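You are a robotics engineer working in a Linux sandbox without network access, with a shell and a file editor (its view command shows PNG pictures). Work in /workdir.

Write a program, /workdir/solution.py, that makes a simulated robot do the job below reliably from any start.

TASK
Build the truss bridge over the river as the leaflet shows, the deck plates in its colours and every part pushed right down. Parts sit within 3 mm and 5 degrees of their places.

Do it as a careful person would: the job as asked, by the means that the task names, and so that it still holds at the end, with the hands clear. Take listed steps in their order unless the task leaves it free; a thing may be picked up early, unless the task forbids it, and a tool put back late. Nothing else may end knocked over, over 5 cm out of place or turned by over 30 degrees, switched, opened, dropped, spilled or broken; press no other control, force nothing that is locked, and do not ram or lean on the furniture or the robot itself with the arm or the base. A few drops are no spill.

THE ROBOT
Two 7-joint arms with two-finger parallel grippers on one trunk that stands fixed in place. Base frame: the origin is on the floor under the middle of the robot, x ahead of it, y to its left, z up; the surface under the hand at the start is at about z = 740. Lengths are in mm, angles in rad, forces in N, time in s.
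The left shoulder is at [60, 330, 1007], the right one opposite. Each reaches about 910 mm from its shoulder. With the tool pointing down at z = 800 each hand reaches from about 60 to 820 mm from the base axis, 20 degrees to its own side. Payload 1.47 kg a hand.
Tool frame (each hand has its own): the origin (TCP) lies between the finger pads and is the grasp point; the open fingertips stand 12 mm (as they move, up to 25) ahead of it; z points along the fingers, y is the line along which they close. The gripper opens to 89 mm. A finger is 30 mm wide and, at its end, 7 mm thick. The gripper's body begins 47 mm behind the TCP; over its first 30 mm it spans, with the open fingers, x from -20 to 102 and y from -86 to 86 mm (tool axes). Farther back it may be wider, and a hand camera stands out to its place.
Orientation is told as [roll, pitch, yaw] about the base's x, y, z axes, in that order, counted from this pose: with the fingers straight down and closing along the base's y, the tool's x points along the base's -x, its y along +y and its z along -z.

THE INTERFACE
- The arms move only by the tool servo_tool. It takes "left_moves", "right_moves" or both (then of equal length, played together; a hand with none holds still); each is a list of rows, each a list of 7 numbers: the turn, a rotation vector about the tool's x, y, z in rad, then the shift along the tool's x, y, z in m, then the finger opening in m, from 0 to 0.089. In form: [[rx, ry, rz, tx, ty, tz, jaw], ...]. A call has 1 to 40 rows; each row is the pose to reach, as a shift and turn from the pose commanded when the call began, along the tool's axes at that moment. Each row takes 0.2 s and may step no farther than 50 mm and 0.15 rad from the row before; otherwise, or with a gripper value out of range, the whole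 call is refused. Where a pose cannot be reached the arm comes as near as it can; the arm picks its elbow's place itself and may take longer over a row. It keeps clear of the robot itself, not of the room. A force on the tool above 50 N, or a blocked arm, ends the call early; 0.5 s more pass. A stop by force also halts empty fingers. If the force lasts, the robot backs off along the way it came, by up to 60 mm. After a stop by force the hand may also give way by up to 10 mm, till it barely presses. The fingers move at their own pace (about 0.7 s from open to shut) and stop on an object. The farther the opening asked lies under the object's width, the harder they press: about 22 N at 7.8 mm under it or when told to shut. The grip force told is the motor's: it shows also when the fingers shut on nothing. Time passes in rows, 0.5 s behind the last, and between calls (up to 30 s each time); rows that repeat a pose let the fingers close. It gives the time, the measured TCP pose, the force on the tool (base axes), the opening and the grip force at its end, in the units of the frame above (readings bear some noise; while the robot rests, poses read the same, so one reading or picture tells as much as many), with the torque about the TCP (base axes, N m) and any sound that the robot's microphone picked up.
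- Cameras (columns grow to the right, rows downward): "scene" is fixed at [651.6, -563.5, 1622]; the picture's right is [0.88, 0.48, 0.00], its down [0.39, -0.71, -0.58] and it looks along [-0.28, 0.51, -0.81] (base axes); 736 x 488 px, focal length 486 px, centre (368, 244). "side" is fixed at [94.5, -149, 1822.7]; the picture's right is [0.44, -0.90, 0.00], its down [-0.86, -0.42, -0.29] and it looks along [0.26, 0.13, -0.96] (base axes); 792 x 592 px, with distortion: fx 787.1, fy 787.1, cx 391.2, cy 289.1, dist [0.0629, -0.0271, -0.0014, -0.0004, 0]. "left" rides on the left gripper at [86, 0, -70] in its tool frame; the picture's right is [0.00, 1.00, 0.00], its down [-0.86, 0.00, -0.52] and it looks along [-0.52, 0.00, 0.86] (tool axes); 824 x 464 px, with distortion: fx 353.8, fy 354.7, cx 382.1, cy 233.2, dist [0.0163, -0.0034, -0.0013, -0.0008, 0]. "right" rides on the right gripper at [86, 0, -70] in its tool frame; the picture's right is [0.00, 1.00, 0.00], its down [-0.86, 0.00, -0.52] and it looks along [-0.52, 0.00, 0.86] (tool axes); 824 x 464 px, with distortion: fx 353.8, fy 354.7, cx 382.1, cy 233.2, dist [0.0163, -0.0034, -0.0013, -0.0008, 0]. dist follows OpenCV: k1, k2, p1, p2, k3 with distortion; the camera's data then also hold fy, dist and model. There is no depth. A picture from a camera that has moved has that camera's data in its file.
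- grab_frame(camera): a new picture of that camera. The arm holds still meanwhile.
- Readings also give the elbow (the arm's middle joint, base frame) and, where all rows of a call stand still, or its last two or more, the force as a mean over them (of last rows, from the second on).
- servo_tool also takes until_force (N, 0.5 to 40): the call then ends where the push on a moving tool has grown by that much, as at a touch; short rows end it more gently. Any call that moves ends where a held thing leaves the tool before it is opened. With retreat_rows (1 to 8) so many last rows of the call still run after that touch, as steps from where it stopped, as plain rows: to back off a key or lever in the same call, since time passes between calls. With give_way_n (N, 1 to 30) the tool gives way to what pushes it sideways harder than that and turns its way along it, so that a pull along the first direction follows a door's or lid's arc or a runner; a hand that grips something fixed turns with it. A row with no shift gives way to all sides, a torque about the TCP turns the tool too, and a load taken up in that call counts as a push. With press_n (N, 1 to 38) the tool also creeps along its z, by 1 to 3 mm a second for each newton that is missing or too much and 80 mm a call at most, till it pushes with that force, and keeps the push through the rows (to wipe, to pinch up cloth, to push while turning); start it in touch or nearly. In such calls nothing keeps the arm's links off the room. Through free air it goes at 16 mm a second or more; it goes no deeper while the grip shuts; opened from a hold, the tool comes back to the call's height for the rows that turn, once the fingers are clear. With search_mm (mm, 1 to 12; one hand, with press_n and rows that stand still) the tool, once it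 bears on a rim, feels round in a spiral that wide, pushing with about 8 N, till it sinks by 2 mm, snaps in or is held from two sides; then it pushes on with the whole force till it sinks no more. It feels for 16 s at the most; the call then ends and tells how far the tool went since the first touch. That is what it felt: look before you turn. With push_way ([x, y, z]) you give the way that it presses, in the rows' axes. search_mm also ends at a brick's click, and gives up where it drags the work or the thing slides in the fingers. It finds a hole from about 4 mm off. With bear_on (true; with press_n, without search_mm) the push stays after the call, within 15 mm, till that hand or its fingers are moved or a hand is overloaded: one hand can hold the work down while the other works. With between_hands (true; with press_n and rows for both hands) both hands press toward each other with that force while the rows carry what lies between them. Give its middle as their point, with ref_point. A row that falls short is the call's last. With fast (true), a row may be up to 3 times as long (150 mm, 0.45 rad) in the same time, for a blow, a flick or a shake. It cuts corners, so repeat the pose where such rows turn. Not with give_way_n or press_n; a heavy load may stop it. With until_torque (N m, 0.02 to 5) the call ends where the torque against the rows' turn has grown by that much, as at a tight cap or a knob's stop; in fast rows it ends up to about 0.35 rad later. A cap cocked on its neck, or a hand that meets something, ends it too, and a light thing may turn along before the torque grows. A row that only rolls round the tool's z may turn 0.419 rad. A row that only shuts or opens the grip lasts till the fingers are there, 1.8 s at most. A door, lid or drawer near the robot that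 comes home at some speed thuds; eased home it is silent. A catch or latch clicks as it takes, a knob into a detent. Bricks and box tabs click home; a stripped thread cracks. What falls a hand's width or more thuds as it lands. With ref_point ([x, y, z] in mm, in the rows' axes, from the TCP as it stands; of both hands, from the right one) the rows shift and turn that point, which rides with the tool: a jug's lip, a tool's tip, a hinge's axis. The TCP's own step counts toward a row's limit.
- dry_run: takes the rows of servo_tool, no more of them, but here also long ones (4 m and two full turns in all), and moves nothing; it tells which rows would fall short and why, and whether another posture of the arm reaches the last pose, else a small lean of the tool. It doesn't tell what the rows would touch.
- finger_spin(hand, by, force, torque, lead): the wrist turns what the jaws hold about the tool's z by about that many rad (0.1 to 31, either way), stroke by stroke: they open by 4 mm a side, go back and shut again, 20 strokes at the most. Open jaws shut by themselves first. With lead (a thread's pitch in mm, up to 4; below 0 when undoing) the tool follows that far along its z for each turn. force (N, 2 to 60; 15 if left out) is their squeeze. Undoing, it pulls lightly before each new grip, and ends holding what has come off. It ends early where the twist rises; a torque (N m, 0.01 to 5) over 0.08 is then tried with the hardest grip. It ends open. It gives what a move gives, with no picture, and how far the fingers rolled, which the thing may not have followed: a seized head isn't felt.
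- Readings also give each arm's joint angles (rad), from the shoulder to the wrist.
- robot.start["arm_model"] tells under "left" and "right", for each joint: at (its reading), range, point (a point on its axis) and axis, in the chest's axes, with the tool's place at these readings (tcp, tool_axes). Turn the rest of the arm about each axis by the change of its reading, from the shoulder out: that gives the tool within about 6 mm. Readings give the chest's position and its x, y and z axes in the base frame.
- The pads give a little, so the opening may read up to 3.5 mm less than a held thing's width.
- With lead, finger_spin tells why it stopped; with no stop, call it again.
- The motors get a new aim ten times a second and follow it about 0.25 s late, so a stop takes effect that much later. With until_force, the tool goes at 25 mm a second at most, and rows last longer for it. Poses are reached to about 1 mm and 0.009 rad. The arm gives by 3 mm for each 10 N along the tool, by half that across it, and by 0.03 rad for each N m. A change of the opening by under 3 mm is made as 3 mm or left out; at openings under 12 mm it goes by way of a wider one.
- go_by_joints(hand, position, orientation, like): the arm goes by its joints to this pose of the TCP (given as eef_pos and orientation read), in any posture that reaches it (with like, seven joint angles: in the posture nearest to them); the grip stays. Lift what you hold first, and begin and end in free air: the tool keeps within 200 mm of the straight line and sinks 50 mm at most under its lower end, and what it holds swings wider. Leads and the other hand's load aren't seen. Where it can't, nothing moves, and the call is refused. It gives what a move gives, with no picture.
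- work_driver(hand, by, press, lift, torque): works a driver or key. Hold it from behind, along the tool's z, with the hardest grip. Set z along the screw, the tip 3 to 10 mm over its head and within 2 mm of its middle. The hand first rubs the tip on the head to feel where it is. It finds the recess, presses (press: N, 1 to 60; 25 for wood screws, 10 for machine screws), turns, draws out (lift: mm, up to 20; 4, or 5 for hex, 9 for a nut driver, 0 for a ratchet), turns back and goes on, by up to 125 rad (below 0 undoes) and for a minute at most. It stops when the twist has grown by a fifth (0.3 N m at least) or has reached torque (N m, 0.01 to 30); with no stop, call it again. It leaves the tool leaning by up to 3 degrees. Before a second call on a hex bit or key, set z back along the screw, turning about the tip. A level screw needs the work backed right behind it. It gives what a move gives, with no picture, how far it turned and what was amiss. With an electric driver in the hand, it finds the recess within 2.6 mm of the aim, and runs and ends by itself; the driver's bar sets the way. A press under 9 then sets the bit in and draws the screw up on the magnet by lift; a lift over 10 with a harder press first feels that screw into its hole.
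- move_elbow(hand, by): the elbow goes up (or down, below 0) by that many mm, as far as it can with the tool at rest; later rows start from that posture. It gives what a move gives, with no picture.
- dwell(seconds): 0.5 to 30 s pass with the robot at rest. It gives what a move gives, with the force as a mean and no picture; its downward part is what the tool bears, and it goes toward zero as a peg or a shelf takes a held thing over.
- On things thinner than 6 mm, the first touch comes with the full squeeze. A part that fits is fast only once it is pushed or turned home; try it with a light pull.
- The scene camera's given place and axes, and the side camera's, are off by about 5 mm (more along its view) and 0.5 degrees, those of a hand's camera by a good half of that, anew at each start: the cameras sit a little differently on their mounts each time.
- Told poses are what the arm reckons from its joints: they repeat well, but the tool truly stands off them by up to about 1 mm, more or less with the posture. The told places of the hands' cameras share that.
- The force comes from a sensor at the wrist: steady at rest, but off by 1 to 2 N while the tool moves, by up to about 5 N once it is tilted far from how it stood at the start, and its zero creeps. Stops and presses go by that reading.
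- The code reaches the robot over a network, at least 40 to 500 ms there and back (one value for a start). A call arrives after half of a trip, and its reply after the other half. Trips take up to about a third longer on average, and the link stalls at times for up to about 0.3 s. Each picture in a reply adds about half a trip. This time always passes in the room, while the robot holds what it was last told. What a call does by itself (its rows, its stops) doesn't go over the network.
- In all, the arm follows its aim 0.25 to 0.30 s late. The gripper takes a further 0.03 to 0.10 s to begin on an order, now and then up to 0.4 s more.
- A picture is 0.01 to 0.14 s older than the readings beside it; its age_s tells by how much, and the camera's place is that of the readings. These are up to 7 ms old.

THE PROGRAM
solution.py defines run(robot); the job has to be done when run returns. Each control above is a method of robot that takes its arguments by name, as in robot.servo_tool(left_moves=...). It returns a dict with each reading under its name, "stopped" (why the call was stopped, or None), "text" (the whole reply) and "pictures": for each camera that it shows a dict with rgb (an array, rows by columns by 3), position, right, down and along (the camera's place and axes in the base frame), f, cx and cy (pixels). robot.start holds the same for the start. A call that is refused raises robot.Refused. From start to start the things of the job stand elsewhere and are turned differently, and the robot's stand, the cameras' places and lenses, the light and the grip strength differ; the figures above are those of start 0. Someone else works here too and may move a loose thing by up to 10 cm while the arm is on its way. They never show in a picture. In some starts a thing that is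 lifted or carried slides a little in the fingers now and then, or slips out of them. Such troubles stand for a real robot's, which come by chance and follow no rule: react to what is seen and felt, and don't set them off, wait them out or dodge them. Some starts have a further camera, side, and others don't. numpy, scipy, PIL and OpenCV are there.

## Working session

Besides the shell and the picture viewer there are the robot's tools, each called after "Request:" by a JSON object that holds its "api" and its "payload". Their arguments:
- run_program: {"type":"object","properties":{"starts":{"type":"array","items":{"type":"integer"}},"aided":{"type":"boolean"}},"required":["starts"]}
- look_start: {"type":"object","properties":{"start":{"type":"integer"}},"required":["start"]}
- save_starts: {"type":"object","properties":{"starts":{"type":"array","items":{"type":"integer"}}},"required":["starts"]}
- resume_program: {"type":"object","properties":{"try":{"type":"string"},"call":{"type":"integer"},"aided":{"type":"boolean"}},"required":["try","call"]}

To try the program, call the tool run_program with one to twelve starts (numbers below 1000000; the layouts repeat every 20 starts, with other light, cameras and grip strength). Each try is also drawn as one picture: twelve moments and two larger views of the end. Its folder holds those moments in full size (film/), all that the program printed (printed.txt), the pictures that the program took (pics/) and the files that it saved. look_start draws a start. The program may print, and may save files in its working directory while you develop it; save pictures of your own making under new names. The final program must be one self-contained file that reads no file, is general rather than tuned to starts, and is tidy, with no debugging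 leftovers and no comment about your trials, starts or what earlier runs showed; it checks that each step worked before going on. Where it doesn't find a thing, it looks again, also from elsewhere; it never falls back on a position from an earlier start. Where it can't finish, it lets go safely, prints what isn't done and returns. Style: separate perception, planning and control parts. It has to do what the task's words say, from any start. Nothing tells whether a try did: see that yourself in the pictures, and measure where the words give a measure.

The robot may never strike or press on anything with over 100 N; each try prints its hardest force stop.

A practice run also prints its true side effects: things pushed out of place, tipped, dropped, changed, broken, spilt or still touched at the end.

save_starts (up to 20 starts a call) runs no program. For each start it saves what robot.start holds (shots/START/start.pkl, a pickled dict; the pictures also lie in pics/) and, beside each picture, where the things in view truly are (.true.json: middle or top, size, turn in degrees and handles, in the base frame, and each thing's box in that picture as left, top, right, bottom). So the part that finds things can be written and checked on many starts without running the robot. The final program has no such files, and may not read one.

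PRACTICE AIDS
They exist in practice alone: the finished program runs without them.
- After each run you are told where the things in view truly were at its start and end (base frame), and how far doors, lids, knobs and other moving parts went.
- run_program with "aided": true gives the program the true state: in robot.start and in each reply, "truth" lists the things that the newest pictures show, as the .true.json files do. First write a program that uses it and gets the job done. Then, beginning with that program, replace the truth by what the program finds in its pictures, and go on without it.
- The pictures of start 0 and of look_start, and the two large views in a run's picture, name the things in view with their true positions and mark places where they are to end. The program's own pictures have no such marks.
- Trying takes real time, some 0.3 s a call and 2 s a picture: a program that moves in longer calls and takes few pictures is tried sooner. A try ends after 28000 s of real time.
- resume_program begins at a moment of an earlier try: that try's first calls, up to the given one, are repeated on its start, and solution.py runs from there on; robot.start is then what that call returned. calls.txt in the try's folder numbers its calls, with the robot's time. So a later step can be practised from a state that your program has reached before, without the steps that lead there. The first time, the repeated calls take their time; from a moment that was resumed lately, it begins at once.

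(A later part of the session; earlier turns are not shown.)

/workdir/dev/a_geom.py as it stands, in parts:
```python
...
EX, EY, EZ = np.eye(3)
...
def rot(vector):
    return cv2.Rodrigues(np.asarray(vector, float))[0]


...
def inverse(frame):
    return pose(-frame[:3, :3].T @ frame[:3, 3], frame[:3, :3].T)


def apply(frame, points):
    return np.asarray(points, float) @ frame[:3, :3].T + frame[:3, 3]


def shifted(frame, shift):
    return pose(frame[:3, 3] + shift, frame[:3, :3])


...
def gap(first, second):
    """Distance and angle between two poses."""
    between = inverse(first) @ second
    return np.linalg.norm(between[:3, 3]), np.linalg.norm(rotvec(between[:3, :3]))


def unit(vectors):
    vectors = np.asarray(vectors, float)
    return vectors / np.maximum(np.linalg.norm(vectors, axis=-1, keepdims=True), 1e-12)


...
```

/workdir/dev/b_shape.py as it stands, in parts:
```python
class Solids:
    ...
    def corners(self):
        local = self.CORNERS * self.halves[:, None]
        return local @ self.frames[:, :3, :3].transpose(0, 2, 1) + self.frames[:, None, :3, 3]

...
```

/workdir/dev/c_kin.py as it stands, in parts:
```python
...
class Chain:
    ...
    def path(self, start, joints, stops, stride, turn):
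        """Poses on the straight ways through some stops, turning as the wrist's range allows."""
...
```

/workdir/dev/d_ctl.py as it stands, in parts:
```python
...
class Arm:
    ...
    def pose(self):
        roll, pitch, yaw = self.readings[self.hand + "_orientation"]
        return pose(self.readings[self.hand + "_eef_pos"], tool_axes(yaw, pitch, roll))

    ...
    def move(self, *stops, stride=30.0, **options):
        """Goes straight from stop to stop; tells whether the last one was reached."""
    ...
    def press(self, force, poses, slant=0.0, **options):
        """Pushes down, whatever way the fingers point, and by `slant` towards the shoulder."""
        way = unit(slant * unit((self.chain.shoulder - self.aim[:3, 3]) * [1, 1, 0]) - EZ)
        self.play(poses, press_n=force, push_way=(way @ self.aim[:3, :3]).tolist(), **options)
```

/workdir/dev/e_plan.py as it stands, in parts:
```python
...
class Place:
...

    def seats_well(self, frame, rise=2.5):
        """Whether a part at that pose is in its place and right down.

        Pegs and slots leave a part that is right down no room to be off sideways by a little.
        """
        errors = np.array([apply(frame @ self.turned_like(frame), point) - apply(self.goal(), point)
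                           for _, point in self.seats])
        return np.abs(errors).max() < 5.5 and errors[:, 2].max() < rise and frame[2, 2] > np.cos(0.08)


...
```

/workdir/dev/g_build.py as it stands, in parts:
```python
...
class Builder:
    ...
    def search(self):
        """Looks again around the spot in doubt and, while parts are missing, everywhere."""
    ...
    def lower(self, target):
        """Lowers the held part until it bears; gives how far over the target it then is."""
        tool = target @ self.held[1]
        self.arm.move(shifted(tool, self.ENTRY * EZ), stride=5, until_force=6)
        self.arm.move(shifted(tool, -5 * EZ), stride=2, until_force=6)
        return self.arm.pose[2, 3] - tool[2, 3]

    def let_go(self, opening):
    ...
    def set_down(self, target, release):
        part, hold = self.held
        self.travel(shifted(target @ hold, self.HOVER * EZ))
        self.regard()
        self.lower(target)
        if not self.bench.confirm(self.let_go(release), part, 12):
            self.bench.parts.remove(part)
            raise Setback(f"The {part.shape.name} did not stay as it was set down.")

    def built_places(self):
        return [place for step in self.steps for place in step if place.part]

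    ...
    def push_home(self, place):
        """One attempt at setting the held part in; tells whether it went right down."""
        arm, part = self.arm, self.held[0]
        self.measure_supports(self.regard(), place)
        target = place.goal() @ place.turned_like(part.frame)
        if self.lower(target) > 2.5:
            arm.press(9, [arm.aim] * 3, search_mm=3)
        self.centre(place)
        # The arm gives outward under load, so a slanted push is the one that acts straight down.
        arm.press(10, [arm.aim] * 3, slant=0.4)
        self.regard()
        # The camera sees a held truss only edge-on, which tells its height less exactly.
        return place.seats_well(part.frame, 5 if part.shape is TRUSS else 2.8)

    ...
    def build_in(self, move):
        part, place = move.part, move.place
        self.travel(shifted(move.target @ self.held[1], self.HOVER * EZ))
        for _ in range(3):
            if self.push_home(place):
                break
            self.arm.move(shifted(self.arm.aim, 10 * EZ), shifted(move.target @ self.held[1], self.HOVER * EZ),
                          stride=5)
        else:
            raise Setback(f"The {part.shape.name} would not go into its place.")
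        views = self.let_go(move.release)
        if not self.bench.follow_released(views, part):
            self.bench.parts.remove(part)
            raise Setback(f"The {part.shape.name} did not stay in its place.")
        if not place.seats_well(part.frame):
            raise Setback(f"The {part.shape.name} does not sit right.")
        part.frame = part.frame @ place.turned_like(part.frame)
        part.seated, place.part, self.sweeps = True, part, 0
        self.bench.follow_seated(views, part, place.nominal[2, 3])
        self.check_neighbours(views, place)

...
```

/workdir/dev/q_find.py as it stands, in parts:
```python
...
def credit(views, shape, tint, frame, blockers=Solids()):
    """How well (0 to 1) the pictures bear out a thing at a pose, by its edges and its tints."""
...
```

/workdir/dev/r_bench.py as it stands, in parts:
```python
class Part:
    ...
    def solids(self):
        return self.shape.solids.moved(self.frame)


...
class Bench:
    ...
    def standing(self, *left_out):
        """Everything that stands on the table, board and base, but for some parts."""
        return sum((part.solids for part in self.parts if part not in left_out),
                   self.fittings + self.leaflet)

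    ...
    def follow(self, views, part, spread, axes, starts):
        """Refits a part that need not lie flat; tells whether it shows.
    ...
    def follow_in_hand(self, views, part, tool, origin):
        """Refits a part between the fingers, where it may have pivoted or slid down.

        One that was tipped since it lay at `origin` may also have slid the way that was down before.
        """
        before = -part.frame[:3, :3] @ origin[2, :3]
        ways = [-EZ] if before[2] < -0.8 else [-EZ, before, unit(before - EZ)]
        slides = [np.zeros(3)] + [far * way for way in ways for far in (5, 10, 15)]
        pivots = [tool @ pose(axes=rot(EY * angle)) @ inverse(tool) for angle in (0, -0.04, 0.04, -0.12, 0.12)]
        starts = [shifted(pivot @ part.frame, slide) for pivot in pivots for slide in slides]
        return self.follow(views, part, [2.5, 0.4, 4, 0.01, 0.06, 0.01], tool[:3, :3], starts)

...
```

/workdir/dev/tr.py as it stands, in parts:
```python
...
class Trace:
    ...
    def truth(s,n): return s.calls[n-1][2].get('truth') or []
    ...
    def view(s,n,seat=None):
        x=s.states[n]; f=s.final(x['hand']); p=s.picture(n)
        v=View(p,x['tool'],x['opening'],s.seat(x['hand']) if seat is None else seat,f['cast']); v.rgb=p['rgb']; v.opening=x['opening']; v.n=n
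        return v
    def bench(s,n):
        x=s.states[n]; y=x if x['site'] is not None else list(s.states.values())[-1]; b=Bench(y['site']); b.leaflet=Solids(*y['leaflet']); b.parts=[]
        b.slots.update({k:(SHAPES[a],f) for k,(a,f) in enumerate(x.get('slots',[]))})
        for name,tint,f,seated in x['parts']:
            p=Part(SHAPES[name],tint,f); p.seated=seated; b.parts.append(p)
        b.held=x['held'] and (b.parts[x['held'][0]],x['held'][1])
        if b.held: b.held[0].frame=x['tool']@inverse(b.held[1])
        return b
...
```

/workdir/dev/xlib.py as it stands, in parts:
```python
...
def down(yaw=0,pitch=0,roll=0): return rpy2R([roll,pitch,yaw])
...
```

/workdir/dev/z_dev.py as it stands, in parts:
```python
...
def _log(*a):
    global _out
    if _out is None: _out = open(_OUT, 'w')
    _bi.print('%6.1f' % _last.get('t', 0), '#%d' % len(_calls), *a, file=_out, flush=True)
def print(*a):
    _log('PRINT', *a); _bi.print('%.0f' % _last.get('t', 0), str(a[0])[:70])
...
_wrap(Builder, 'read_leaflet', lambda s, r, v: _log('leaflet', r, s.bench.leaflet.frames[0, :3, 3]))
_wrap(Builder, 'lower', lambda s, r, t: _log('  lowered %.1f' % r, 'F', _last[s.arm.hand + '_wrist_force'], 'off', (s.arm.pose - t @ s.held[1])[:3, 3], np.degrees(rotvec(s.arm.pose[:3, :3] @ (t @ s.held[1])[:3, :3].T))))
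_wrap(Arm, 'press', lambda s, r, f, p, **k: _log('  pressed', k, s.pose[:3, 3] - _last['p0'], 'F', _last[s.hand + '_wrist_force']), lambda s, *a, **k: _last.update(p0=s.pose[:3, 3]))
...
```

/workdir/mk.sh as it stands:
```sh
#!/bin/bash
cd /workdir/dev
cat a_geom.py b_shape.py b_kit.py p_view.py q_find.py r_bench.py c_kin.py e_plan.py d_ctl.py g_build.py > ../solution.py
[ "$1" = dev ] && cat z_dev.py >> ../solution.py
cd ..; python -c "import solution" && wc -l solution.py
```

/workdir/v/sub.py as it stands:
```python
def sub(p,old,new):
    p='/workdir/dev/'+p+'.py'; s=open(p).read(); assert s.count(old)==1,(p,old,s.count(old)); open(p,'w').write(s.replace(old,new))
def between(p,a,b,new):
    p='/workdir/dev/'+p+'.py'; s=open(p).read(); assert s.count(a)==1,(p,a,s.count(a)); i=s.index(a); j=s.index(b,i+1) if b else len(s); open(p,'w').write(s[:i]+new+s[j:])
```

View /workdir/v/a.png

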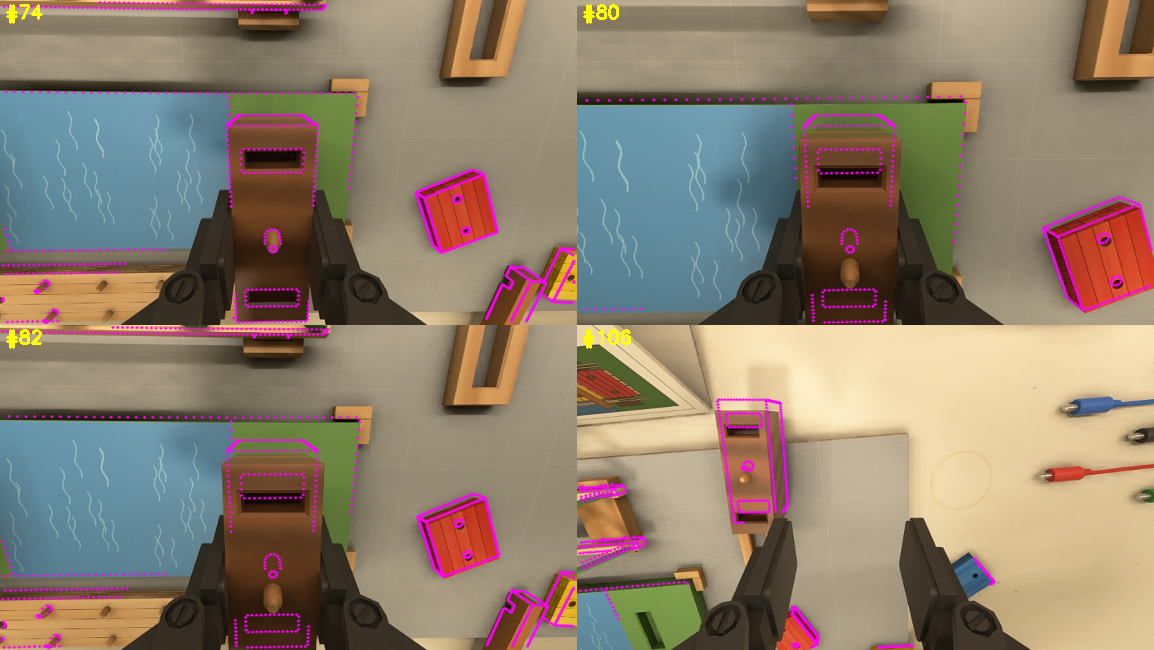

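```bash
cd /workdir && export OMP_NUM_THREADS=1 OPENBLAS_NUM_THREADS=1 && python - <<'E'
import glob,re,numpy as np,collections
R=collections.defaultdict(list); S=[]
for f in sorted(glob.glob('runs/01[237]*/out.txt')+glob.glob('runs/02*/out.txt')):
    L=open(f).read().split('\n'); last=None
    for i,l in enumerate(L):
        m=re.search(r'#(\d+) +seats (\w+) (.*)',l)
        if m:
            n=int(m[1]); v=np.array(eval(m[3]))
            if last and last[1]=='True' and 3<=n-last[0]<=5:
                name=L[i-1].split()[6]; R[name].append(v[:,2].max())
                if v[:,2].max()>2.2 or m[2]=='False': print(f[5:17],n,name,m[2],v.tolist(),L[i-1].split('tilt')[1][:40])
            last=(n,m[2])
        m=re.search(r'went since the first touch: (.*)',l)
        if m:
            p=re.search(r"\} \[(.*?)\]",L[i+1]); 
            if p: S.append((eval(m[1])[2],float(p[1].split()[2])))
for k,v in R.items(): print(k,len(v),np.percentile(v,[50,90,99,100]).round(1))
S=np.array(S); print(len(S),np.sort(S[:,1]-S[:,0]).round(1)[:25])
E
```

```text
012_start126 369 tie True [[-0.8, -0.2, 2.3], [-0.8, -0.2, 1.3]]  1.3 | err [-1.5  0.3 -1.3] true
021_start331 355 tie False [[2.9, 1.3, 3.4], [2.8, -0.2, -0.4]]  3.5 | err [2.9 1.2 1.2] true
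021_start336 106 girder False [[-0.6, -0.4, 3.1], [0.2, -0.4, 0.8]]  1.1 | err [-0.1  0.3  1.7] true
022_start407 305 truss True [[1.1, 0.5, 2.5], [0.9, 0.5, 2.4]]  1.0
023_start426 421 tie True [[1.2, 1.0, 1.3], [1.1, 1.4, 2.4]]  1.5
024_start441 208 plate True [[-0.7, 0.6, 2.4], [-0.7, 0.5, 2.3]]  0.6
024_start451 320 tie False [[1.2, 0.8, 1.1], [1.1, -0.2, 2.8]]  2.0
024_start455 295 truss True [[-0.2, 0.3, 2.5], [0.9, 0.4, 0.2]]  0.6
pier 143 [-0.1  0.6  1.3  1.4]
girder 71 [0.5 1.4 2.4 3.1]
plate 413 [0.  1.  1.8 2.4]
truss 134 [0.4 1.3 2.4 2.5]
tie 195 [0.4 1.4 2.4 3.4]
331 [-11.  -10.2  -9.9  -9.8  -9.8  -9.8  -9.7  -9.6  -9.5  -9.3  -9.2  -9.2
  -8.9  -8.8  -8.4  -8.4  -8.2  -8.2  -7.4  -7.2  -7.2  -7.1  -7.   -6.9
  -6.8]
```

```bash
cd /workdir && export OMP_NUM_THREADS=1 OPENBLAS_NUM_THREADS=1 && python - <<'E'
import sys; sys.path.insert(0,'v')
from sub import *
sub('r_bench','''        """Refits a part between the fingers, where it may have pivoted or slid down.''','''        """Refits a part between the fingers, where it may have pivoted, been pushed up or slid down.''')
sub('r_bench','slides = [np.zeros(3)] + [far * way','slides = [far * EZ for far in (0, 6, 12)] + [far * way')
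sub('g_build','''        """Lowers the held part until it bears; gives how far over the target it then is."""''','''        """Lowers the held part until it bears."""''')
sub('g_build','''        return self.arm.pose[2, 3] - tool[2, 3]
''','''
    def sticks_above(self, target):
        return self.arm.pose[2, 3] > (target @ self.held[1])[2, 3] + 2.5
''')
sub('g_build','''        if self.lower(target) > 2.5:
            arm.press(9, [arm.aim] * 3, search_mm=3)
''','''        self.lower(target)
        if self.sticks_above(target):
            arm.press(9, [arm.aim] * 3)
        if self.sticks_above(target):
            arm.move(shifted(arm.aim, 2 * EZ))
            arm.press(9, [arm.aim] * 3, search_mm=3)
''')
sub('e_plan','def seats_well(self, frame, rise=2.5):','def seats_well(self, frame, rise):')
sub('g_build','if not place.seats_well(part.frame):','if not place.seats_well(part.frame, 3.5):')
sub('z_dev',"_log('  lowered %.1f' % r,","_log('  lowered',")
E
cat > v/n6.py <<'E'
import sys; sys.path.insert(0,'/workdir/dev')
from tr import *
TN={'pier':'bridge pier','girder':'pegged girder','plate':'deck plate','truss':'side truss','tie':'notched tie'}
def old(b,views,part,tool,origin):
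    before=-part.frame[:3,:3]@origin[2,:3]; ways=[-EZ] if before[2]<-0.8 else [-EZ,before,unit(before-EZ)]
    slides=[np.zeros(3)]+[far*way for way in ways for far in (5,10,15)]
    pivots=[tool@pose(axes=rot(EY*a))@inverse(tool) for a in (0,-0.04,0.04,-0.12,0.12)]
    return b.follow(views,part,[2.5,0.4,4,0.01,0.06,0.01],tool[:3,:3],[shifted(p@part.frame,s) for p in pivots for s in slides])
runs=sorted(sum((glob.glob(f'runs/{p}_start*') for p in sys.argv[3:]),[])); k=0
for run in runs[int(sys.argv[1])::int(sys.argv[2])]:
    T=Trace(run[5:]); N=list(T.states); origin=None
    for m,n in zip(N,N[1:]):
        x=T.states[n]
        if not x['held']: continue
        if not T.states[m]['held']: origin=T.states[m]['parts'][x['held'][0]][2] if len(T.states[m]['parts'])>x['held'][0] else None
        if origin is None: continue
        res=[]; k+=1
        for j in (0,1):
            b=T.bench(n); part=b.held[0]; v=[T.view(n)]; f0=part.frame
            b.follow_in_hand(v,part,x['tool'],origin) if j else old(b,v,part,x['tool'],origin)
            res.append((credit(v,part.shape,part.tint,part.frame,b.standing(part)),part.frame))
        if gap(res[0][1],res[1][1])[0]>1.5:
            c=part.shape.solids.corners().reshape(-1,3); c=(c.min(0)+c.max(0))/2
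            tr=[t['centre'] for t in T.truth(n) if t['name']==TN[part.shape.name]]
            print(run[5:],n,part.shape.name,*['%.2f %s err %s'%(w,(f-f0)[:3,3].round(),min((apply(f,c)-t for t in tr),key=np.linalg.norm,default=np.zeros(1)).round()) for w,f in res],sep=' | ',flush=True)
print(k)
E
(python v/n6.py 0 2 017 021 024 > v/n1a.txt 2>&1 & python v/n6.py 1 2 017 021 024 > v/n1b.txt 2>&1; wait); cat v/n1a.txt v/n1b.txt
```

```text
Still running in the background as job /tmp/bash_jobs.1000/b6e6df6cac71 (pid 10724).
```

```bash
cd /workdir && cat v/n1a.txt v/n1b.txt | sed 's/_start/ /; s/\[ */[/g; s/  */ /g'
```

```text
024 444 | 80 | pier | 0.03 [0. 0. 0.] err [0.] | 0.41 [-2. 0. 13.] err [0.]
024 444 | 82 | pier | 0.04 [0. 0. 0.] err [0.] | 0.78 [-4. 0. 15.] err [0.]
024 444 | 87 | pier | 0.05 [0. 0. 0.] err [0.] | 0.77 [-3. 0. 16.] err [0.]
024 444 | 89 | pier | 0.06 [0. 0. 0.] err [0.] | 0.77 [-3. 0. 16.] err [0.]
024 444 | 94 | pier | 0.06 [0. 0. 0.] err [0.] | 0.76 [-3. 0. 16.] err [0.]
024 444 | 99 | pier | 0.04 [0. 0. 0.] err [0.] | 0.84 [-2. 1. 17.] err [0.]
024 451 | 335 | tie | 0.70 [-1. -0. -0.] err [0.] | 0.89 [-6. 0. -1.] err [0.]
566
017 311 | 358 | truss | 0.63 [0. -1. 0.] err [-0. 1. 1.] | 0.74 [0. -1. 2.] err [-0. 2. 2.]
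021 335 | 326 | truss | 0.82 [0. -2. -1.] err [0. 3. -2.] | 0.91 [0. -4. 2.] err [0. 0. 1.]
024 445 | 268 | truss | 0.76 [0. -2. -3.] err [0.] | 0.86 [0. -1. 2.] err [0.]
024 459 | 303 | truss | 0.58 [-0. -1. 1.] err [0.] | 0.64 [-0. -0. 8.] err [0.]
475
```

```bash
cd /workdir
./mk.sh dev
```

```text
2251 solution.py
```

Request:
{"api": "run_program", "payload": {"starts": [460,463,464,466,468,471,472,473,474,475,477,478], "aided": false}}

```text
start 460: the program ran to its end; ended at 644 s after 334 calls; force stops 0; side effects: none; picture: runs/025_start460/film.png
truly, at the start (base frame, mm): bridge pier middle [470.0, 295.0, 782.0], turned -90.0 degrees; bridge pier middle [476.0, -255.0, 780.0], turned -132.0 degrees; pegged girder middle [269.0, 60.0, 760.0], turned -90.0 degrees; deck plate middle [312.0, -389.0, 745.0], turned 70.0 degrees; deck plate middle [313.0, 414.0, 756.0], turned 69.0 degrees; deck plate middle [409.0, 382.0, 756.0], turned 38.0 degrees; deck plate middle [565.0, -327.0, 751.0], turned 166.0 degrees; deck plate middle [371.0, -172.0, 756.0], turned 104.0 degrees; deck plate middle [628.0, 334.0, 745.0], turned 116.0 degrees; side truss middle [473.0, 60.0, 798.0], turned -90.0 degrees; side truss middle [523.0, 60.0, 798.0], turned -90.0 degrees; notched tie middle [341.0, 265.0, 759.0], turned 101.0 degrees; notched tie middle [320.0, 327.0, 759.0], turned -90.0 degrees; notched tie middle [559.0, -241.0, 748.0], turned 2.0 degrees; river base middle [370.0, 60.0, 758.0], turned -90.0 degrees; bridge project board middle [395.0, 60.0, 752.0], turned -90.0 degrees
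truly, at the end (base frame, mm): bridge pier middle [371.0, 165.0, 785.0], turned -91.0 degrees; bridge pier middle [370.0, -45.0, 785.0], turned -91.0 degrees; pegged girder middle [370.0, 60.0, 814.0], turned -90.0 degrees; deck plate middle [369.0, -50.0, 820.0], turned 90.0 degrees; deck plate middle [370.0, 126.0, 820.0], turned 90.0 degrees; deck plate middle [371.0, 82.0, 820.0], turned -90.0 degrees; deck plate middle [370.0, 39.0, 820.0], turned -90.0 degrees; deck plate middle [369.0, -6.0, 820.0], turned 89.0 degrees; deck plate middle [371.0, 170.0, 820.0], turned 90.0 degrees; side truss middle [339.0, 60.0, 839.0], turned -90.0 degrees; side truss middle [401.0, 59.0, 839.0], turned -90.0 degrees; notched tie middle [371.0, 134.0, 882.0], turned 89.0 degrees; notched tie middle [370.0, 60.0, 882.0], turned -91.0 degrees; notched tie middle [370.0, -15.0, 882.0], turned 89.0 degrees; red plug middle [496.0, -469.0, 747.0], turned -1.0 degrees; green plug middle [466.0, -569.0, 747.0], turned -1.0 degrees
644 The bridge is built.

start 463: the program ran to its end; ended at 683 s after 382 calls; force stops 0; side effects: none; picture: runs/025_start463/film.png
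truly, at the start (base frame, mm): bridge pier middle [564.0, 243.0, 780.0], turned 96.0 degrees; bridge pier middle [489.0, -462.0, 769.0], turned -127.0 degrees; pegged girder middle [319.0, -40.0, 760.0], turned -90.0 degrees; deck plate middle [376.0, -450.0, 745.0], turned -88.0 degrees; deck plate middle [341.0, 279.0, 756.0], turned 170.0 degrees; deck plate middle [445.0, 295.0, 756.0], turned -90.0 degrees; deck plate middle [515.0, -346.0, 756.0], turned 31.0 degrees; deck plate middle [281.0, -342.0, 754.0], turned 64.0 degrees; deck plate middle [528.0, 313.0, 756.0], turned 83.0 degrees; side truss middle [523.0, -40.0, 798.0], turned -90.0 degrees; side truss middle [573.0, -40.0, 798.0], turned -90.0 degrees; notched tie middle [370.0, 178.0, 759.0], turned -90.0 degrees; notched tie middle [495.0, 149.0, 759.0], turned 77.0 degrees; notched tie middle [577.0, -251.0, 759.0], turned -178.0 degrees; river base middle [420.0, -40.0, 758.0], turned -90.0 degrees; bridge project board middle [445.0, -40.0, 752.0], turned -90.0 degrees
truly, at the end (base frame, mm): bridge pier middle [420.0, 66.0, 785.0], turned 90.0 degrees; bridge pier middle [419.0, -144.0, 785.0], turned -90.0 degrees; pegged girder middle [420.0, -40.0, 814.0], turned -90.0 degrees; deck plate middle [419.0, -150.0, 820.0], turned -90.0 degrees; deck plate middle [421.0, 26.0, 820.0], turned 90.0 degrees; deck plate middle [421.0, -18.0, 820.0], turned -90.0 degrees; deck plate middle [420.0, -62.0, 820.0], turned 90.0 degrees; deck plate middle [420.0, -105.0, 820.0], turned 90.0 degrees; deck plate middle [421.0, 70.0, 820.0], turned 90.0 degrees; side truss middle [388.0, -39.0, 839.0], turned -90.0 degrees; side truss middle [450.0, -39.0, 839.0], turned -90.0 degrees; notched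 tie middle [419.0, -39.0, 882.0], turned -90.0 degrees; notched tie middle [420.0, 35.0, 882.0], turned 90.0 degrees; notched tie middle [419.0, -115.0, 882.0], turned -90.0 degrees; red plug middle [546.0, -569.0, 747.0], turned -1.0 degrees; green plug middle [516.0, -669.0, 747.0], turned -1.0 degrees
174 The fingers met something on their way to the girder.
683 The bridge is built.

start 464: the program ran to its end; ended at 794 s after 382 calls; force stops 0; side effects: none; picture: runs/025_start464/film.png
truly, at the start (base frame, mm): bridge pier middle [318.0, 288.0, 780.0], turned 81.0 degrees; bridge pier middle [539.0, -244.0, 781.0], turned -95.0 degrees; pegged girder middle [269.0, 10.0, 760.0], turned -90.0 degrees; deck plate middle [339.0, -237.0, 756.0], turned -65.0 degrees; deck plate middle [305.0, 345.0, 756.0], turned -90.0 degrees; deck plate middle [412.0, 386.0, 756.0], turned -75.0 degrees; deck plate middle [383.0, -431.0, 745.0], turned 37.0 degrees; deck plate middle [283.0, -349.0, 756.0], turned -4.0 degrees; deck plate middle [532.0, 387.0, 756.0], turned -132.0 degrees; side truss middle [473.0, 10.0, 798.0], turned -90.0 degrees; side truss middle [523.0, 10.0, 798.0], turned -90.0 degrees; notched tie middle [320.0, 228.0, 759.0], turned -90.0 degrees; notched tie middle [323.0, 191.0, 759.0], turned 91.0 degrees; notched tie middle [244.0, -293.0, 759.0], turned 83.0 degrees; river base middle [370.0, 10.0, 758.0], turned -90.0 degrees; bridge project board middle [395.0, 10.0, 752.0], turned -90.0 degrees
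truly, at the end (base frame, mm): bridge pier middle [370.0, 115.0, 785.0], turned 90.0 degrees; bridge pier middle [370.0, -95.0, 785.0], turned -90.0 degrees; pegged girder middle [370.0, 10.0, 814.0], turned -90.0 degrees; deck plate middle [370.0, -100.0, 820.0], turned -90.0 degrees; deck plate middle [371.0, 76.0, 820.0], turned -90.0 degrees; deck plate middle [371.0, 32.0, 820.0], turned -90.0 degrees; deck plate middle [370.0, -12.0, 820.0], turned 90.0 degrees; deck plate middle [370.0, -56.0, 820.0], turned -90.0 degrees; deck plate middle [370.0, 120.0, 820.0], turned -90.0 degrees; side truss middle [339.0, 10.0, 839.0], turned -90.0 degrees; side truss middle [401.0, 10.0, 839.0], turned -90.0 degrees; notched tie middle [370.0, 85.0, 882.0], turned -89.0 degrees; notched tie middle [369.0, 10.0, 882.0], turned 91.0 degrees; notched tie middle [370.0, -65.0, 882.0], turned 91.0 degrees; red plug middle [496.0, -519.0, 747.0], turned -1.0 degrees; green plug middle [466.0, -619.0, 747.0], turned -1.0 degrees
392 The part slipped out of the fingers.
794 The bridge is built.

start 466: the program ran to its end; ended at 740 s after 411 calls; force stops 0; side effects: none; picture: runs/025_start466/film.png
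truly, at the start (base frame, mm): bridge pier middle [409.0, 262.0, 767.0], turned -87.0 degrees; bridge pier middle [367.0, -266.0, 767.0], turned -40.0 degrees; pegged girder middle [269.0, -40.0, 760.0], turned -90.0 degrees; deck plate middle [421.0, -489.0, 745.0], turned -3.0 degrees; deck plate middle [305.0, 295.0, 756.0], turned -90.0 degrees; deck plate middle [400.0, 338.0, 756.0], turned -41.0 degrees; deck plate middle [541.0, -373.0, 756.0], turned 156.0 degrees; deck plate middle [250.0, -484.0, 745.0], turned 12.0 degrees; deck plate middle [518.0, 299.0, 756.0], turned 134.0 degrees; side truss middle [473.0, -40.0, 798.0], turned -90.0 degrees; side truss middle [523.0, -40.0, 798.0], turned -90.0 degrees; notched tie middle [378.0, 150.0, 759.0], turned 84.0 degrees; notched tie middle [299.0, 223.0, 759.0], turned -76.0 degrees; notched tie middle [486.0, -460.0, 754.0], turned -168.0 degrees; river base middle [370.0, -40.0, 758.0], turned -90.0 degrees; bridge project board middle [395.0, -40.0, 752.0], turned -90.0 degrees
truly, at the end (base frame, mm): bridge pier middle [369.0, 65.0, 785.0], turned 90.0 degrees; bridge pier middle [369.0, -145.0, 785.0], turned -90.0 degrees; pegged girder middle [370.0, -40.0, 814.0], turned -90.0 degrees; deck plate middle [369.0, -149.0, 820.0], turned 90.0 degrees; deck plate middle [370.0, 26.0, 820.0], turned -90.0 degrees; deck plate middle [370.0, -17.0, 820.0], turned -89.0 degrees; deck plate middle [369.0, -61.0, 820.0], turned -90.0 degrees; deck plate middle [370.0, -106.0, 820.0], turned 90.0 degrees; deck plate middle [369.0, 71.0, 820.0], turned 90.0 degrees; side truss middle [338.0, -40.0, 839.0], turned -90.0 degrees; side truss middle [400.0, -40.0, 839.0], turned -90.0 degrees; notched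 tie middle [370.0, -40.0, 882.0], turned -90.0 degrees; notched tie middle [370.0, 35.0, 882.0], turned -90.0 degrees; notched tie middle [370.0, -115.0, 882.0], turned -90.0 degrees; red plug middle [496.0, -569.0, 747.0], turned -1.0 degrees; folded blue t-shirt middle [580.0, 501.0, 771.0], turned -89.0 degrees
740 The bridge is built.

start 468: the program ran to its end; ended at 641 s after 352 calls; force stops 0; side effects: none; picture: runs/025_start468/film.png
truly, at the start (base frame, mm): bridge pier middle [629.0, 228.0, 770.0], turned 49.0 degrees; bridge pier middle [445.0, -274.0, 781.0], turned -123.0 degrees; pegged girder middle [319.0, -40.0, 760.0], turned -90.0 degrees; deck plate middle [473.0, -358.0, 756.0], turned 34.0 degrees; deck plate middle [392.0, 230.0, 756.0], turned 2.0 degrees; deck plate middle [476.0, 254.0, 756.0], turned 178.0 degrees; deck plate middle [610.0, -384.0, 752.0], turned 0.0 degrees; deck plate middle [353.0, -449.0, 745.0], turned -2.0 degrees; deck plate middle [562.0, 316.0, 756.0], turned -36.0 degrees; side truss middle [523.0, -40.0, 798.0], turned -90.0 degrees; side truss middle [573.0, -40.0, 798.0], turned -90.0 degrees; notched tie middle [331.0, 161.0, 759.0], turned -173.0 degrees; notched tie middle [506.0, 165.0, 759.0], turned 79.0 degrees; notched tie middle [268.0, -339.0, 748.0], turned 10.0 degrees; river base middle [420.0, -40.0, 758.0], turned -90.0 degrees; bridge project board middle [445.0, -40.0, 752.0], turned -90.0 degrees
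truly, at the end (base frame, mm): bridge pier middle [420.0, 65.0, 785.0], turned -90.0 degrees; bridge pier middle [421.0, -145.0, 785.0], turned -90.0 degrees; pegged girder middle [420.0, -40.0, 814.0], turned -90.0 degrees; deck plate middle [420.0, -151.0, 820.0], turned 90.0 degrees; deck plate middle [420.0, 26.0, 820.0], turned -90.0 degrees; deck plate middle [420.0, -19.0, 820.0], turned 90.0 degrees; deck plate middle [420.0, -62.0, 820.0], turned 90.0 degrees; deck plate middle [420.0, -106.0, 820.0], turned -90.0 degrees; deck plate middle [420.0, 69.0, 820.0], turned -90.0 degrees; side truss middle [389.0, -40.0, 839.0], turned -90.0 degrees; side truss middle [451.0, -40.0, 839.0], turned -90.0 degrees; notched tie middle [420.0, 35.0, 882.0], turned 90.0 degrees; notched tie middle [420.0, -40.0, 882.0], turned 90.0 degrees; notched tie middle [421.0, -115.0, 882.0], turned 90.0 degrees; red plug middle [546.0, -569.0, 747.0], turned -1.0 degrees; green plug middle [516.0, -669.0, 747.0], turned -1.0 degrees
641 The bridge is built.

start 471: the program ran to its end; ended at 610 s after 333 calls; force stops 0; side effects: none; picture: runs/025_start471/film.png
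truly, at the start (base frame, mm): bridge pier middle [498.0, 320.0, 780.0], turned 175.0 degrees; bridge pier middle [432.0, -183.0, 780.0], turned -35.0 degrees; pegged girder middle [419.0, 60.0, 760.0], turned -90.0 degrees; deck plate middle [517.0, -257.0, 756.0], turned 35.0 degrees; deck plate middle [435.0, 377.0, 756.0], turned -2.0 degrees; deck plate middle [571.0, 370.0, 756.0], turned 89.0 degrees; deck plate middle [672.0, -309.0, 756.0], turned -10.0 degrees; deck plate middle [408.0, -322.0, 756.0], turned 168.0 degrees; deck plate middle [806.0, 300.0, 745.0], turned 0.0 degrees; side truss middle [623.0, 60.0, 798.0], turned -90.0 degrees; side truss middle [673.0, 60.0, 798.0], turned -90.0 degrees; notched tie middle [568.0, 435.0, 759.0], turned 127.0 degrees; notched tie middle [655.0, 411.0, 759.0], turned 34.0 degrees; notched tie middle [561.0, -374.0, 748.0], turned -112.0 degrees; river base middle [520.0, 60.0, 758.0], turned -90.0 degrees; bridge project board middle [545.0, 60.0, 752.0], turned -90.0 degrees
truly, at the end (base frame, mm): bridge pier middle [520.0, 165.0, 785.0], turned 90.0 degrees; bridge pier middle [520.0, -45.0, 785.0], turned -90.0 degrees; pegged girder middle [520.0, 60.0, 814.0], turned -90.0 degrees; deck plate middle [519.0, -50.0, 820.0], turned 92.0 degrees; deck plate middle [520.0, 126.0, 820.0], turned -89.0 degrees; deck plate middle [519.0, 82.0, 820.0], turned 90.0 degrees; deck plate middle [519.0, 37.0, 820.0], turned 90.0 degrees; deck plate middle [519.0, -6.0, 820.0], turned -90.0 degrees; deck plate middle [520.0, 170.0, 820.0], turned -90.0 degrees; side truss middle [489.0, 61.0, 839.0], turned -90.0 degrees; side truss middle [551.0, 61.0, 839.0], turned -90.0 degrees; notched tie middle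 [520.0, 136.0, 882.0], turned 90.0 degrees; notched tie middle [520.0, 61.0, 882.0], turned -90.0 degrees; notched tie middle [520.0, -15.0, 882.0], turned -90.0 degrees; red plug middle [646.0, -468.0, 747.0], turned -1.0 degrees; green plug middle [616.0, -569.0, 747.0], turned -1.0 degrees
610 The bridge is built.

start 472: the program ran to its end; ended at 747 s after 343 calls; force stops 0; side effects: none; picture: runs/025_start472/film.png
truly, at the start (base frame, mm): bridge pier middle [480.0, 205.0, 780.0], turned -84.0 degrees; bridge pier middle [546.0, -267.0, 781.0], turned 52.0 degrees; pegged girder middle [319.0, 10.0, 760.0], turned -90.0 degrees; deck plate middle [419.0, -440.0, 745.0], turned 44.0 degrees; deck plate middle [329.0, 347.0, 756.0], turned -169.0 degrees; deck plate middle [422.0, 377.0, 756.0], turned 175.0 degrees; deck plate middle [584.0, -362.0, 756.0], turned -13.0 degrees; deck plate middle [381.0, -271.0, 756.0], turned 92.0 degrees; deck plate middle [584.0, 293.0, 756.0], turned -22.0 degrees; side truss middle [523.0, 10.0, 798.0], turned -90.0 degrees; side truss middle [573.0, 10.0, 798.0], turned -90.0 degrees; notched tie middle [377.0, 216.0, 759.0], turned -60.0 degrees; notched tie middle [347.0, 286.0, 759.0], turned -81.0 degrees; notched tie middle [292.0, -177.0, 759.0], turned 47.0 degrees; river base middle [420.0, 10.0, 758.0], turned -90.0 degrees; bridge project board middle [445.0, 10.0, 752.0], turned -90.0 degrees
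truly, at the end (base frame, mm): bridge pier middle [421.0, 115.0, 785.0], turned -90.0 degrees; bridge pier middle [420.0, -95.0, 785.0], turned 90.0 degrees; pegged girder middle [420.0, 10.0, 814.0], turned -90.0 degrees; deck plate middle [419.0, -99.0, 820.0], turned 89.0 degrees; deck plate middle [421.0, 77.0, 820.0], turned 90.0 degrees; deck plate middle [420.0, 32.0, 820.0], turned 90.0 degrees; deck plate middle [420.0, -12.0, 820.0], turned 89.0 degrees; deck plate middle [420.0, -56.0, 820.0], turned 89.0 degrees; deck plate middle [421.0, 121.0, 820.0], turned 90.0 degrees; side truss middle [389.0, 10.0, 839.0], turned -90.0 degrees; side truss middle [451.0, 9.0, 839.0], turned -90.0 degrees; notched tie middle [421.0, 85.0, 882.0], turned -91.0 degrees; notched tie middle [421.0, 10.0, 882.0], turned -91.0 degrees; notched tie middle [420.0, -66.0, 882.0], turned 89.0 degrees; red plug middle [546.0, -519.0, 747.0], turned -1.0 degrees; green plug middle [516.0, -619.0, 747.0], turned -1.0 degrees
747 The bridge is built.

start 473: the program ran to its end; ended at 596 s after 337 calls; force stops 0; side effects: none; picture: runs/025_start473/film.png
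truly, at the start (base frame, mm): bridge pier middle [534.0, 376.0, 780.0], turned -176.0 degrees; bridge pier middle [549.0, -219.0, 780.0], turned -55.0 degrees; pegged girder middle [258.0, -6.0, 760.0], turned 81.0 degrees; deck plate middle [377.0, -298.0, 756.0], turned -163.0 degrees; deck plate middle [281.0, 431.0, 756.0], turned -146.0 degrees; deck plate middle [358.0, 422.0, 756.0], turned 136.0 degrees; deck plate middle [409.0, -417.0, 745.0], turned -170.0 degrees; deck plate middle [305.0, -336.0, 752.0], turned -76.0 degrees; deck plate middle [442.0, 370.0, 756.0], turned -169.0 degrees; side truss middle [473.0, 60.0, 798.0], turned -90.0 degrees; side truss middle [523.0, 60.0, 798.0], turned -90.0 degrees; notched tie middle [320.0, 278.0, 759.0], turned -90.0 degrees; notched tie middle [331.0, 335.0, 759.0], turned -114.0 degrees; notched tie middle [351.0, -192.0, 759.0], turned -177.0 degrees; river base middle [370.0, 60.0, 758.0], turned -90.0 degrees; bridge project board middle [395.0, 60.0, 752.0], turned -90.0 degrees
truly, at the end (base frame, mm): bridge pier middle [369.0, 165.0, 785.0], turned 90.0 degrees; bridge pier middle [371.0, -45.0, 785.0], turned -90.0 degrees; pegged girder middle [370.0, 61.0, 814.0], turned 90.0 degrees; deck plate middle [370.0, -50.0, 820.0], turned -90.0 degrees; deck plate middle [369.0, 126.0, 820.0], turned 90.0 degrees; deck plate middle [370.0, 82.0, 820.0], turned 90.0 degrees; deck plate middle [370.0, 39.0, 820.0], turned -91.0 degrees; deck plate middle [371.0, -6.0, 820.0], turned -90.0 degrees; deck plate middle [369.0, 170.0, 820.0], turned 90.0 degrees; side truss middle [339.0, 61.0, 839.0], turned -90.0 degrees; side truss middle [401.0, 60.0, 839.0], turned -90.0 degrees; notched tie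 middle [369.0, 135.0, 882.0], turned -91.0 degrees; notched tie middle [369.0, 60.0, 882.0], turned -91.0 degrees; notched tie middle [370.0, -15.0, 882.0], turned -91.0 degrees; red plug middle [496.0, -469.0, 747.0], turned -1.0 degrees; green plug middle [466.0, -569.0, 747.0], turned -1.0 degrees
596 The bridge is built.

start 474: the program ran to its end; ended at 794 s after 379 calls; force stops 0; side effects: none; picture: runs/025_start474/film.png
truly, at the start (base frame, mm): bridge pier middle [470.0, 195.0, 782.0], turned -90.0 degrees; bridge pier middle [391.0, -307.0, 780.0], turned 25.0 degrees; pegged girder middle [253.0, 9.0, 760.0], turned 85.0 degrees; deck plate middle [389.0, -466.0, 745.0], turned -142.0 degrees; deck plate middle [305.0, 295.0, 756.0], turned -90.0 degrees; deck plate middle [390.0, 311.0, 756.0], turned 6.0 degrees; deck plate middle [543.0, -355.0, 756.0], turned 54.0 degrees; deck plate middle [295.0, -336.0, 756.0], turned 38.0 degrees; deck plate middle [455.0, 300.0, 756.0], turned 171.0 degrees; side truss middle [473.0, -40.0, 798.0], turned -90.0 degrees; side truss middle [523.0, -40.0, 798.0], turned -90.0 degrees; notched tie middle [576.0, 287.0, 746.0], turned -179.0 degrees; notched tie middle [307.0, 195.0, 759.0], turned -45.0 degrees; notched tie middle [286.0, -250.0, 759.0], turned 116.0 degrees; river base middle [370.0, -40.0, 758.0], turned -90.0 degrees; bridge project board middle [395.0, -40.0, 752.0], turned -90.0 degrees
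truly, at the end (base frame, mm): bridge pier middle [370.0, 65.0, 785.0], turned -90.0 degrees; bridge pier middle [370.0, -145.0, 785.0], turned 90.0 degrees; pegged girder middle [370.0, -39.0, 814.0], turned 90.0 degrees; deck plate middle [370.0, -149.0, 820.0], turned -90.0 degrees; deck plate middle [369.0, 27.0, 820.0], turned -90.0 degrees; deck plate middle [370.0, -17.0, 820.0], turned -90.0 degrees; deck plate middle [370.0, -62.0, 820.0], turned 91.0 degrees; deck plate middle [370.0, -105.0, 820.0], turned 90.0 degrees; deck plate middle [369.0, 71.0, 820.0], turned 91.0 degrees; side truss middle [339.0, -39.0, 839.0], turned -90.0 degrees; side truss middle [401.0, -39.0, 839.0], turned -90.0 degrees; notched tie middle [370.0, -40.0, 882.0], turned -90.0 degrees; notched tie middle [370.0, 36.0, 882.0], turned -90.0 degrees; notched tie middle [371.0, -114.0, 882.0], turned 90.0 degrees; red plug middle [496.0, -569.0, 747.0], turned -1.0 degrees; folded blue t-shirt middle [580.0, 501.0, 771.0], turned -89.0 degrees
664 The part slipped out of the fingers.
794 The bridge is built.

start 475: the program ran to its end; ended at 721 s after 356 calls; force stops 0; side effects: none; picture: runs/025_start475/film.png
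truly, at the start (base frame, mm): bridge pier middle [396.0, 274.0, 781.0], turned 130.0 degrees; bridge pier middle [560.0, -375.0, 756.0], turned 89.0 degrees; pegged girder middle [269.0, 60.0, 760.0], turned -90.0 degrees; deck plate middle [323.0, -165.0, 756.0], turned -82.0 degrees; deck plate middle [283.0, 407.0, 756.0], turned -134.0 degrees; deck plate middle [358.0, 360.0, 756.0], turned 71.0 degrees; deck plate middle [380.0, -314.0, 756.0], turned 172.0 degrees; deck plate middle [272.0, -393.0, 745.0], turned 119.0 degrees; deck plate middle [470.0, 419.0, 756.0], turned 4.0 degrees; side truss middle [473.0, 60.0, 798.0], turned -90.0 degrees; side truss middle [523.0, 60.0, 798.0], turned -90.0 degrees; notched tie middle [527.0, 344.0, 759.0], turned 72.0 degrees; notched tie middle [292.0, 275.0, 759.0], turned -99.0 degrees; notched tie middle [233.0, -244.0, 757.0], turned -138.0 degrees; river base middle [370.0, 60.0, 758.0], turned -90.0 degrees; bridge project board middle [395.0, 60.0, 752.0], turned -90.0 degrees
truly, at the end (base frame, mm): bridge pier middle [369.0, 165.0, 785.0], turned 90.0 degrees; bridge pier middle [370.0, -45.0, 785.0], turned 90.0 degrees; pegged girder middle [370.0, 59.0, 814.0], turned -90.0 degrees; deck plate middle [370.0, -51.0, 820.0], turned -90.0 degrees; deck plate middle [369.0, 125.0, 820.0], turned 89.0 degrees; deck plate middle [370.0, 81.0, 820.0], turned 90.0 degrees; deck plate middle [370.0, 37.0, 820.0], turned -90.0 degrees; deck plate middle [370.0, -7.0, 820.0], turned 90.0 degrees; deck plate middle [369.0, 169.0, 820.0], turned -89.0 degrees; side truss middle [339.0, 59.0, 839.0], turned -90.0 degrees; side truss middle [401.0, 59.0, 839.0], turned -90.0 degrees; notched tie middle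 [370.0, 59.0, 882.0], turned 90.0 degrees; notched tie middle [370.0, 134.0, 882.0], turned -90.0 degrees; notched tie middle [370.0, -16.0, 882.0], turned -90.0 degrees; red plug middle [496.0, -469.0, 747.0], turned -1.0 degrees; green plug middle [466.0, -569.0, 747.0], turned -1.0 degrees
721 The bridge is built.

start 477: the program ran to its end; ended at 623 s after 351 calls; force stops 0; side effects: none; picture: runs/025_start477/film.png
truly, at the start (base frame, mm): bridge pier middle [526.0, 397.0, 780.0], turned -5.0 degrees; bridge pier middle [520.0, -175.0, 782.0], turned -90.0 degrees; pegged girder middle [319.0, 60.0, 760.0], turned -90.0 degrees; deck plate middle [473.0, -241.0, 756.0], turned -120.0 degrees; deck plate middle [355.0, 395.0, 756.0], turned -90.0 degrees; deck plate middle [445.0, 395.0, 756.0], turned -90.0 degrees; deck plate middle [640.0, -269.0, 745.0], turned -18.0 degrees; deck plate middle [409.0, -151.0, 756.0], turned -130.0 degrees; deck plate middle [614.0, 319.0, 753.0], turned 72.0 degrees; side truss middle [523.0, 60.0, 798.0], turned -90.0 degrees; side truss middle [573.0, 60.0, 798.0], turned -90.0 degrees; notched tie middle [331.0, 266.0, 759.0], turned 97.0 degrees; notched tie middle [416.0, 333.0, 759.0], turned -69.0 degrees; notched tie middle [495.0, -353.0, 748.0], turned 86.0 degrees; river base middle [420.0, 60.0, 758.0], turned -90.0 degrees; bridge project board middle [445.0, 60.0, 752.0], turned -90.0 degrees
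truly, at the end (base frame, mm): bridge pier middle [419.0, 165.0, 785.0], turned -90.0 degrees; bridge pier middle [419.0, -45.0, 785.0], turned -90.0 degrees; pegged girder middle [419.0, 60.0, 814.0], turned -90.0 degrees; deck plate middle [419.0, -51.0, 820.0], turned -90.0 degrees; deck plate middle [419.0, 126.0, 820.0], turned -90.0 degrees; deck plate middle [419.0, 82.0, 820.0], turned -90.0 degrees; deck plate middle [419.0, 37.0, 820.0], turned 90.0 degrees; deck plate middle [420.0, -7.0, 820.0], turned -90.0 degrees; deck plate middle [418.0, 169.0, 820.0], turned -90.0 degrees; side truss middle [388.0, 60.0, 839.0], turned -90.0 degrees; side truss middle [450.0, 60.0, 839.0], turned -90.0 degrees; notched tie middle [418.0, 135.0, 882.0], turned 90.0 degrees; notched tie middle [418.0, 60.0, 882.0], turned -90.0 degrees; notched tie middle [419.0, -15.0, 882.0], turned 90.0 degrees; red plug middle [546.0, -469.0, 747.0], turned -1.0 degrees; green plug middle [516.0, -569.0, 747.0], turned -1.0 degrees
622 The bridge is built.

start 478: the program ran to its end; ended at 558 s after 327 calls; force stops 0; side effects: none; picture: runs/025_start478/film.png
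truly, at the start (base frame, mm): bridge pier middle [636.0, 359.0, 769.0], turned 19.0 degrees; bridge pier middle [303.0, -290.0, 780.0], turned -19.0 degrees; pegged girder middle [319.0, 60.0, 760.0], turned -90.0 degrees; deck plate middle [419.0, -403.0, 745.0], turned -177.0 degrees; deck plate middle [347.0, 329.0, 756.0], turned 43.0 degrees; deck plate middle [439.0, 421.0, 756.0], turned -177.0 degrees; deck plate middle [533.0, -311.0, 756.0], turned -52.0 degrees; deck plate middle [318.0, -163.0, 756.0], turned -140.0 degrees; deck plate middle [562.0, 373.0, 756.0], turned 168.0 degrees; side truss middle [523.0, 60.0, 798.0], turned -90.0 degrees; side truss middle [573.0, 60.0, 798.0], turned -90.0 degrees; notched tie middle [541.0, 246.0, 759.0], turned 52.0 degrees; notched tie middle [451.0, 341.0, 759.0], turned -80.0 degrees; notched tie middle [408.0, -175.0, 759.0], turned 28.0 degrees; river base middle [420.0, 60.0, 758.0], turned -90.0 degrees; bridge project board middle [445.0, 60.0, 752.0], turned -90.0 degrees
truly, at the end (base frame, mm): bridge pier middle [420.0, 165.0, 785.0], turned -90.0 degrees; bridge pier middle [420.0, -45.0, 785.0], turned 90.0 degrees; pegged girder middle [420.0, 61.0, 814.0], turned -90.0 degrees; deck plate middle [420.0, -49.0, 820.0], turned -89.0 degrees; deck plate middle [420.0, 127.0, 820.0], turned 90.0 degrees; deck plate middle [420.0, 83.0, 820.0], turned 90.0 degrees; deck plate middle [419.0, 38.0, 820.0], turned -90.0 degrees; deck plate middle [419.0, -6.0, 820.0], turned -90.0 degrees; deck plate middle [420.0, 171.0, 820.0], turned 90.0 degrees; side truss middle [389.0, 59.0, 839.0], turned -90.0 degrees; side truss middle [451.0, 60.0, 839.0], turned -90.0 degrees; notched tie middle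 [421.0, 134.0, 882.0], turned 90.0 degrees; notched tie middle [420.0, 60.0, 882.0], turned -90.0 degrees; notched tie middle [420.0, -16.0, 882.0], turned 90.0 degrees; red plug middle [546.0, -469.0, 747.0], turned -1.0 degrees; green plug middle [516.0, -569.0, 747.0], turned -1.0 degrees
558 The bridge is built.
```

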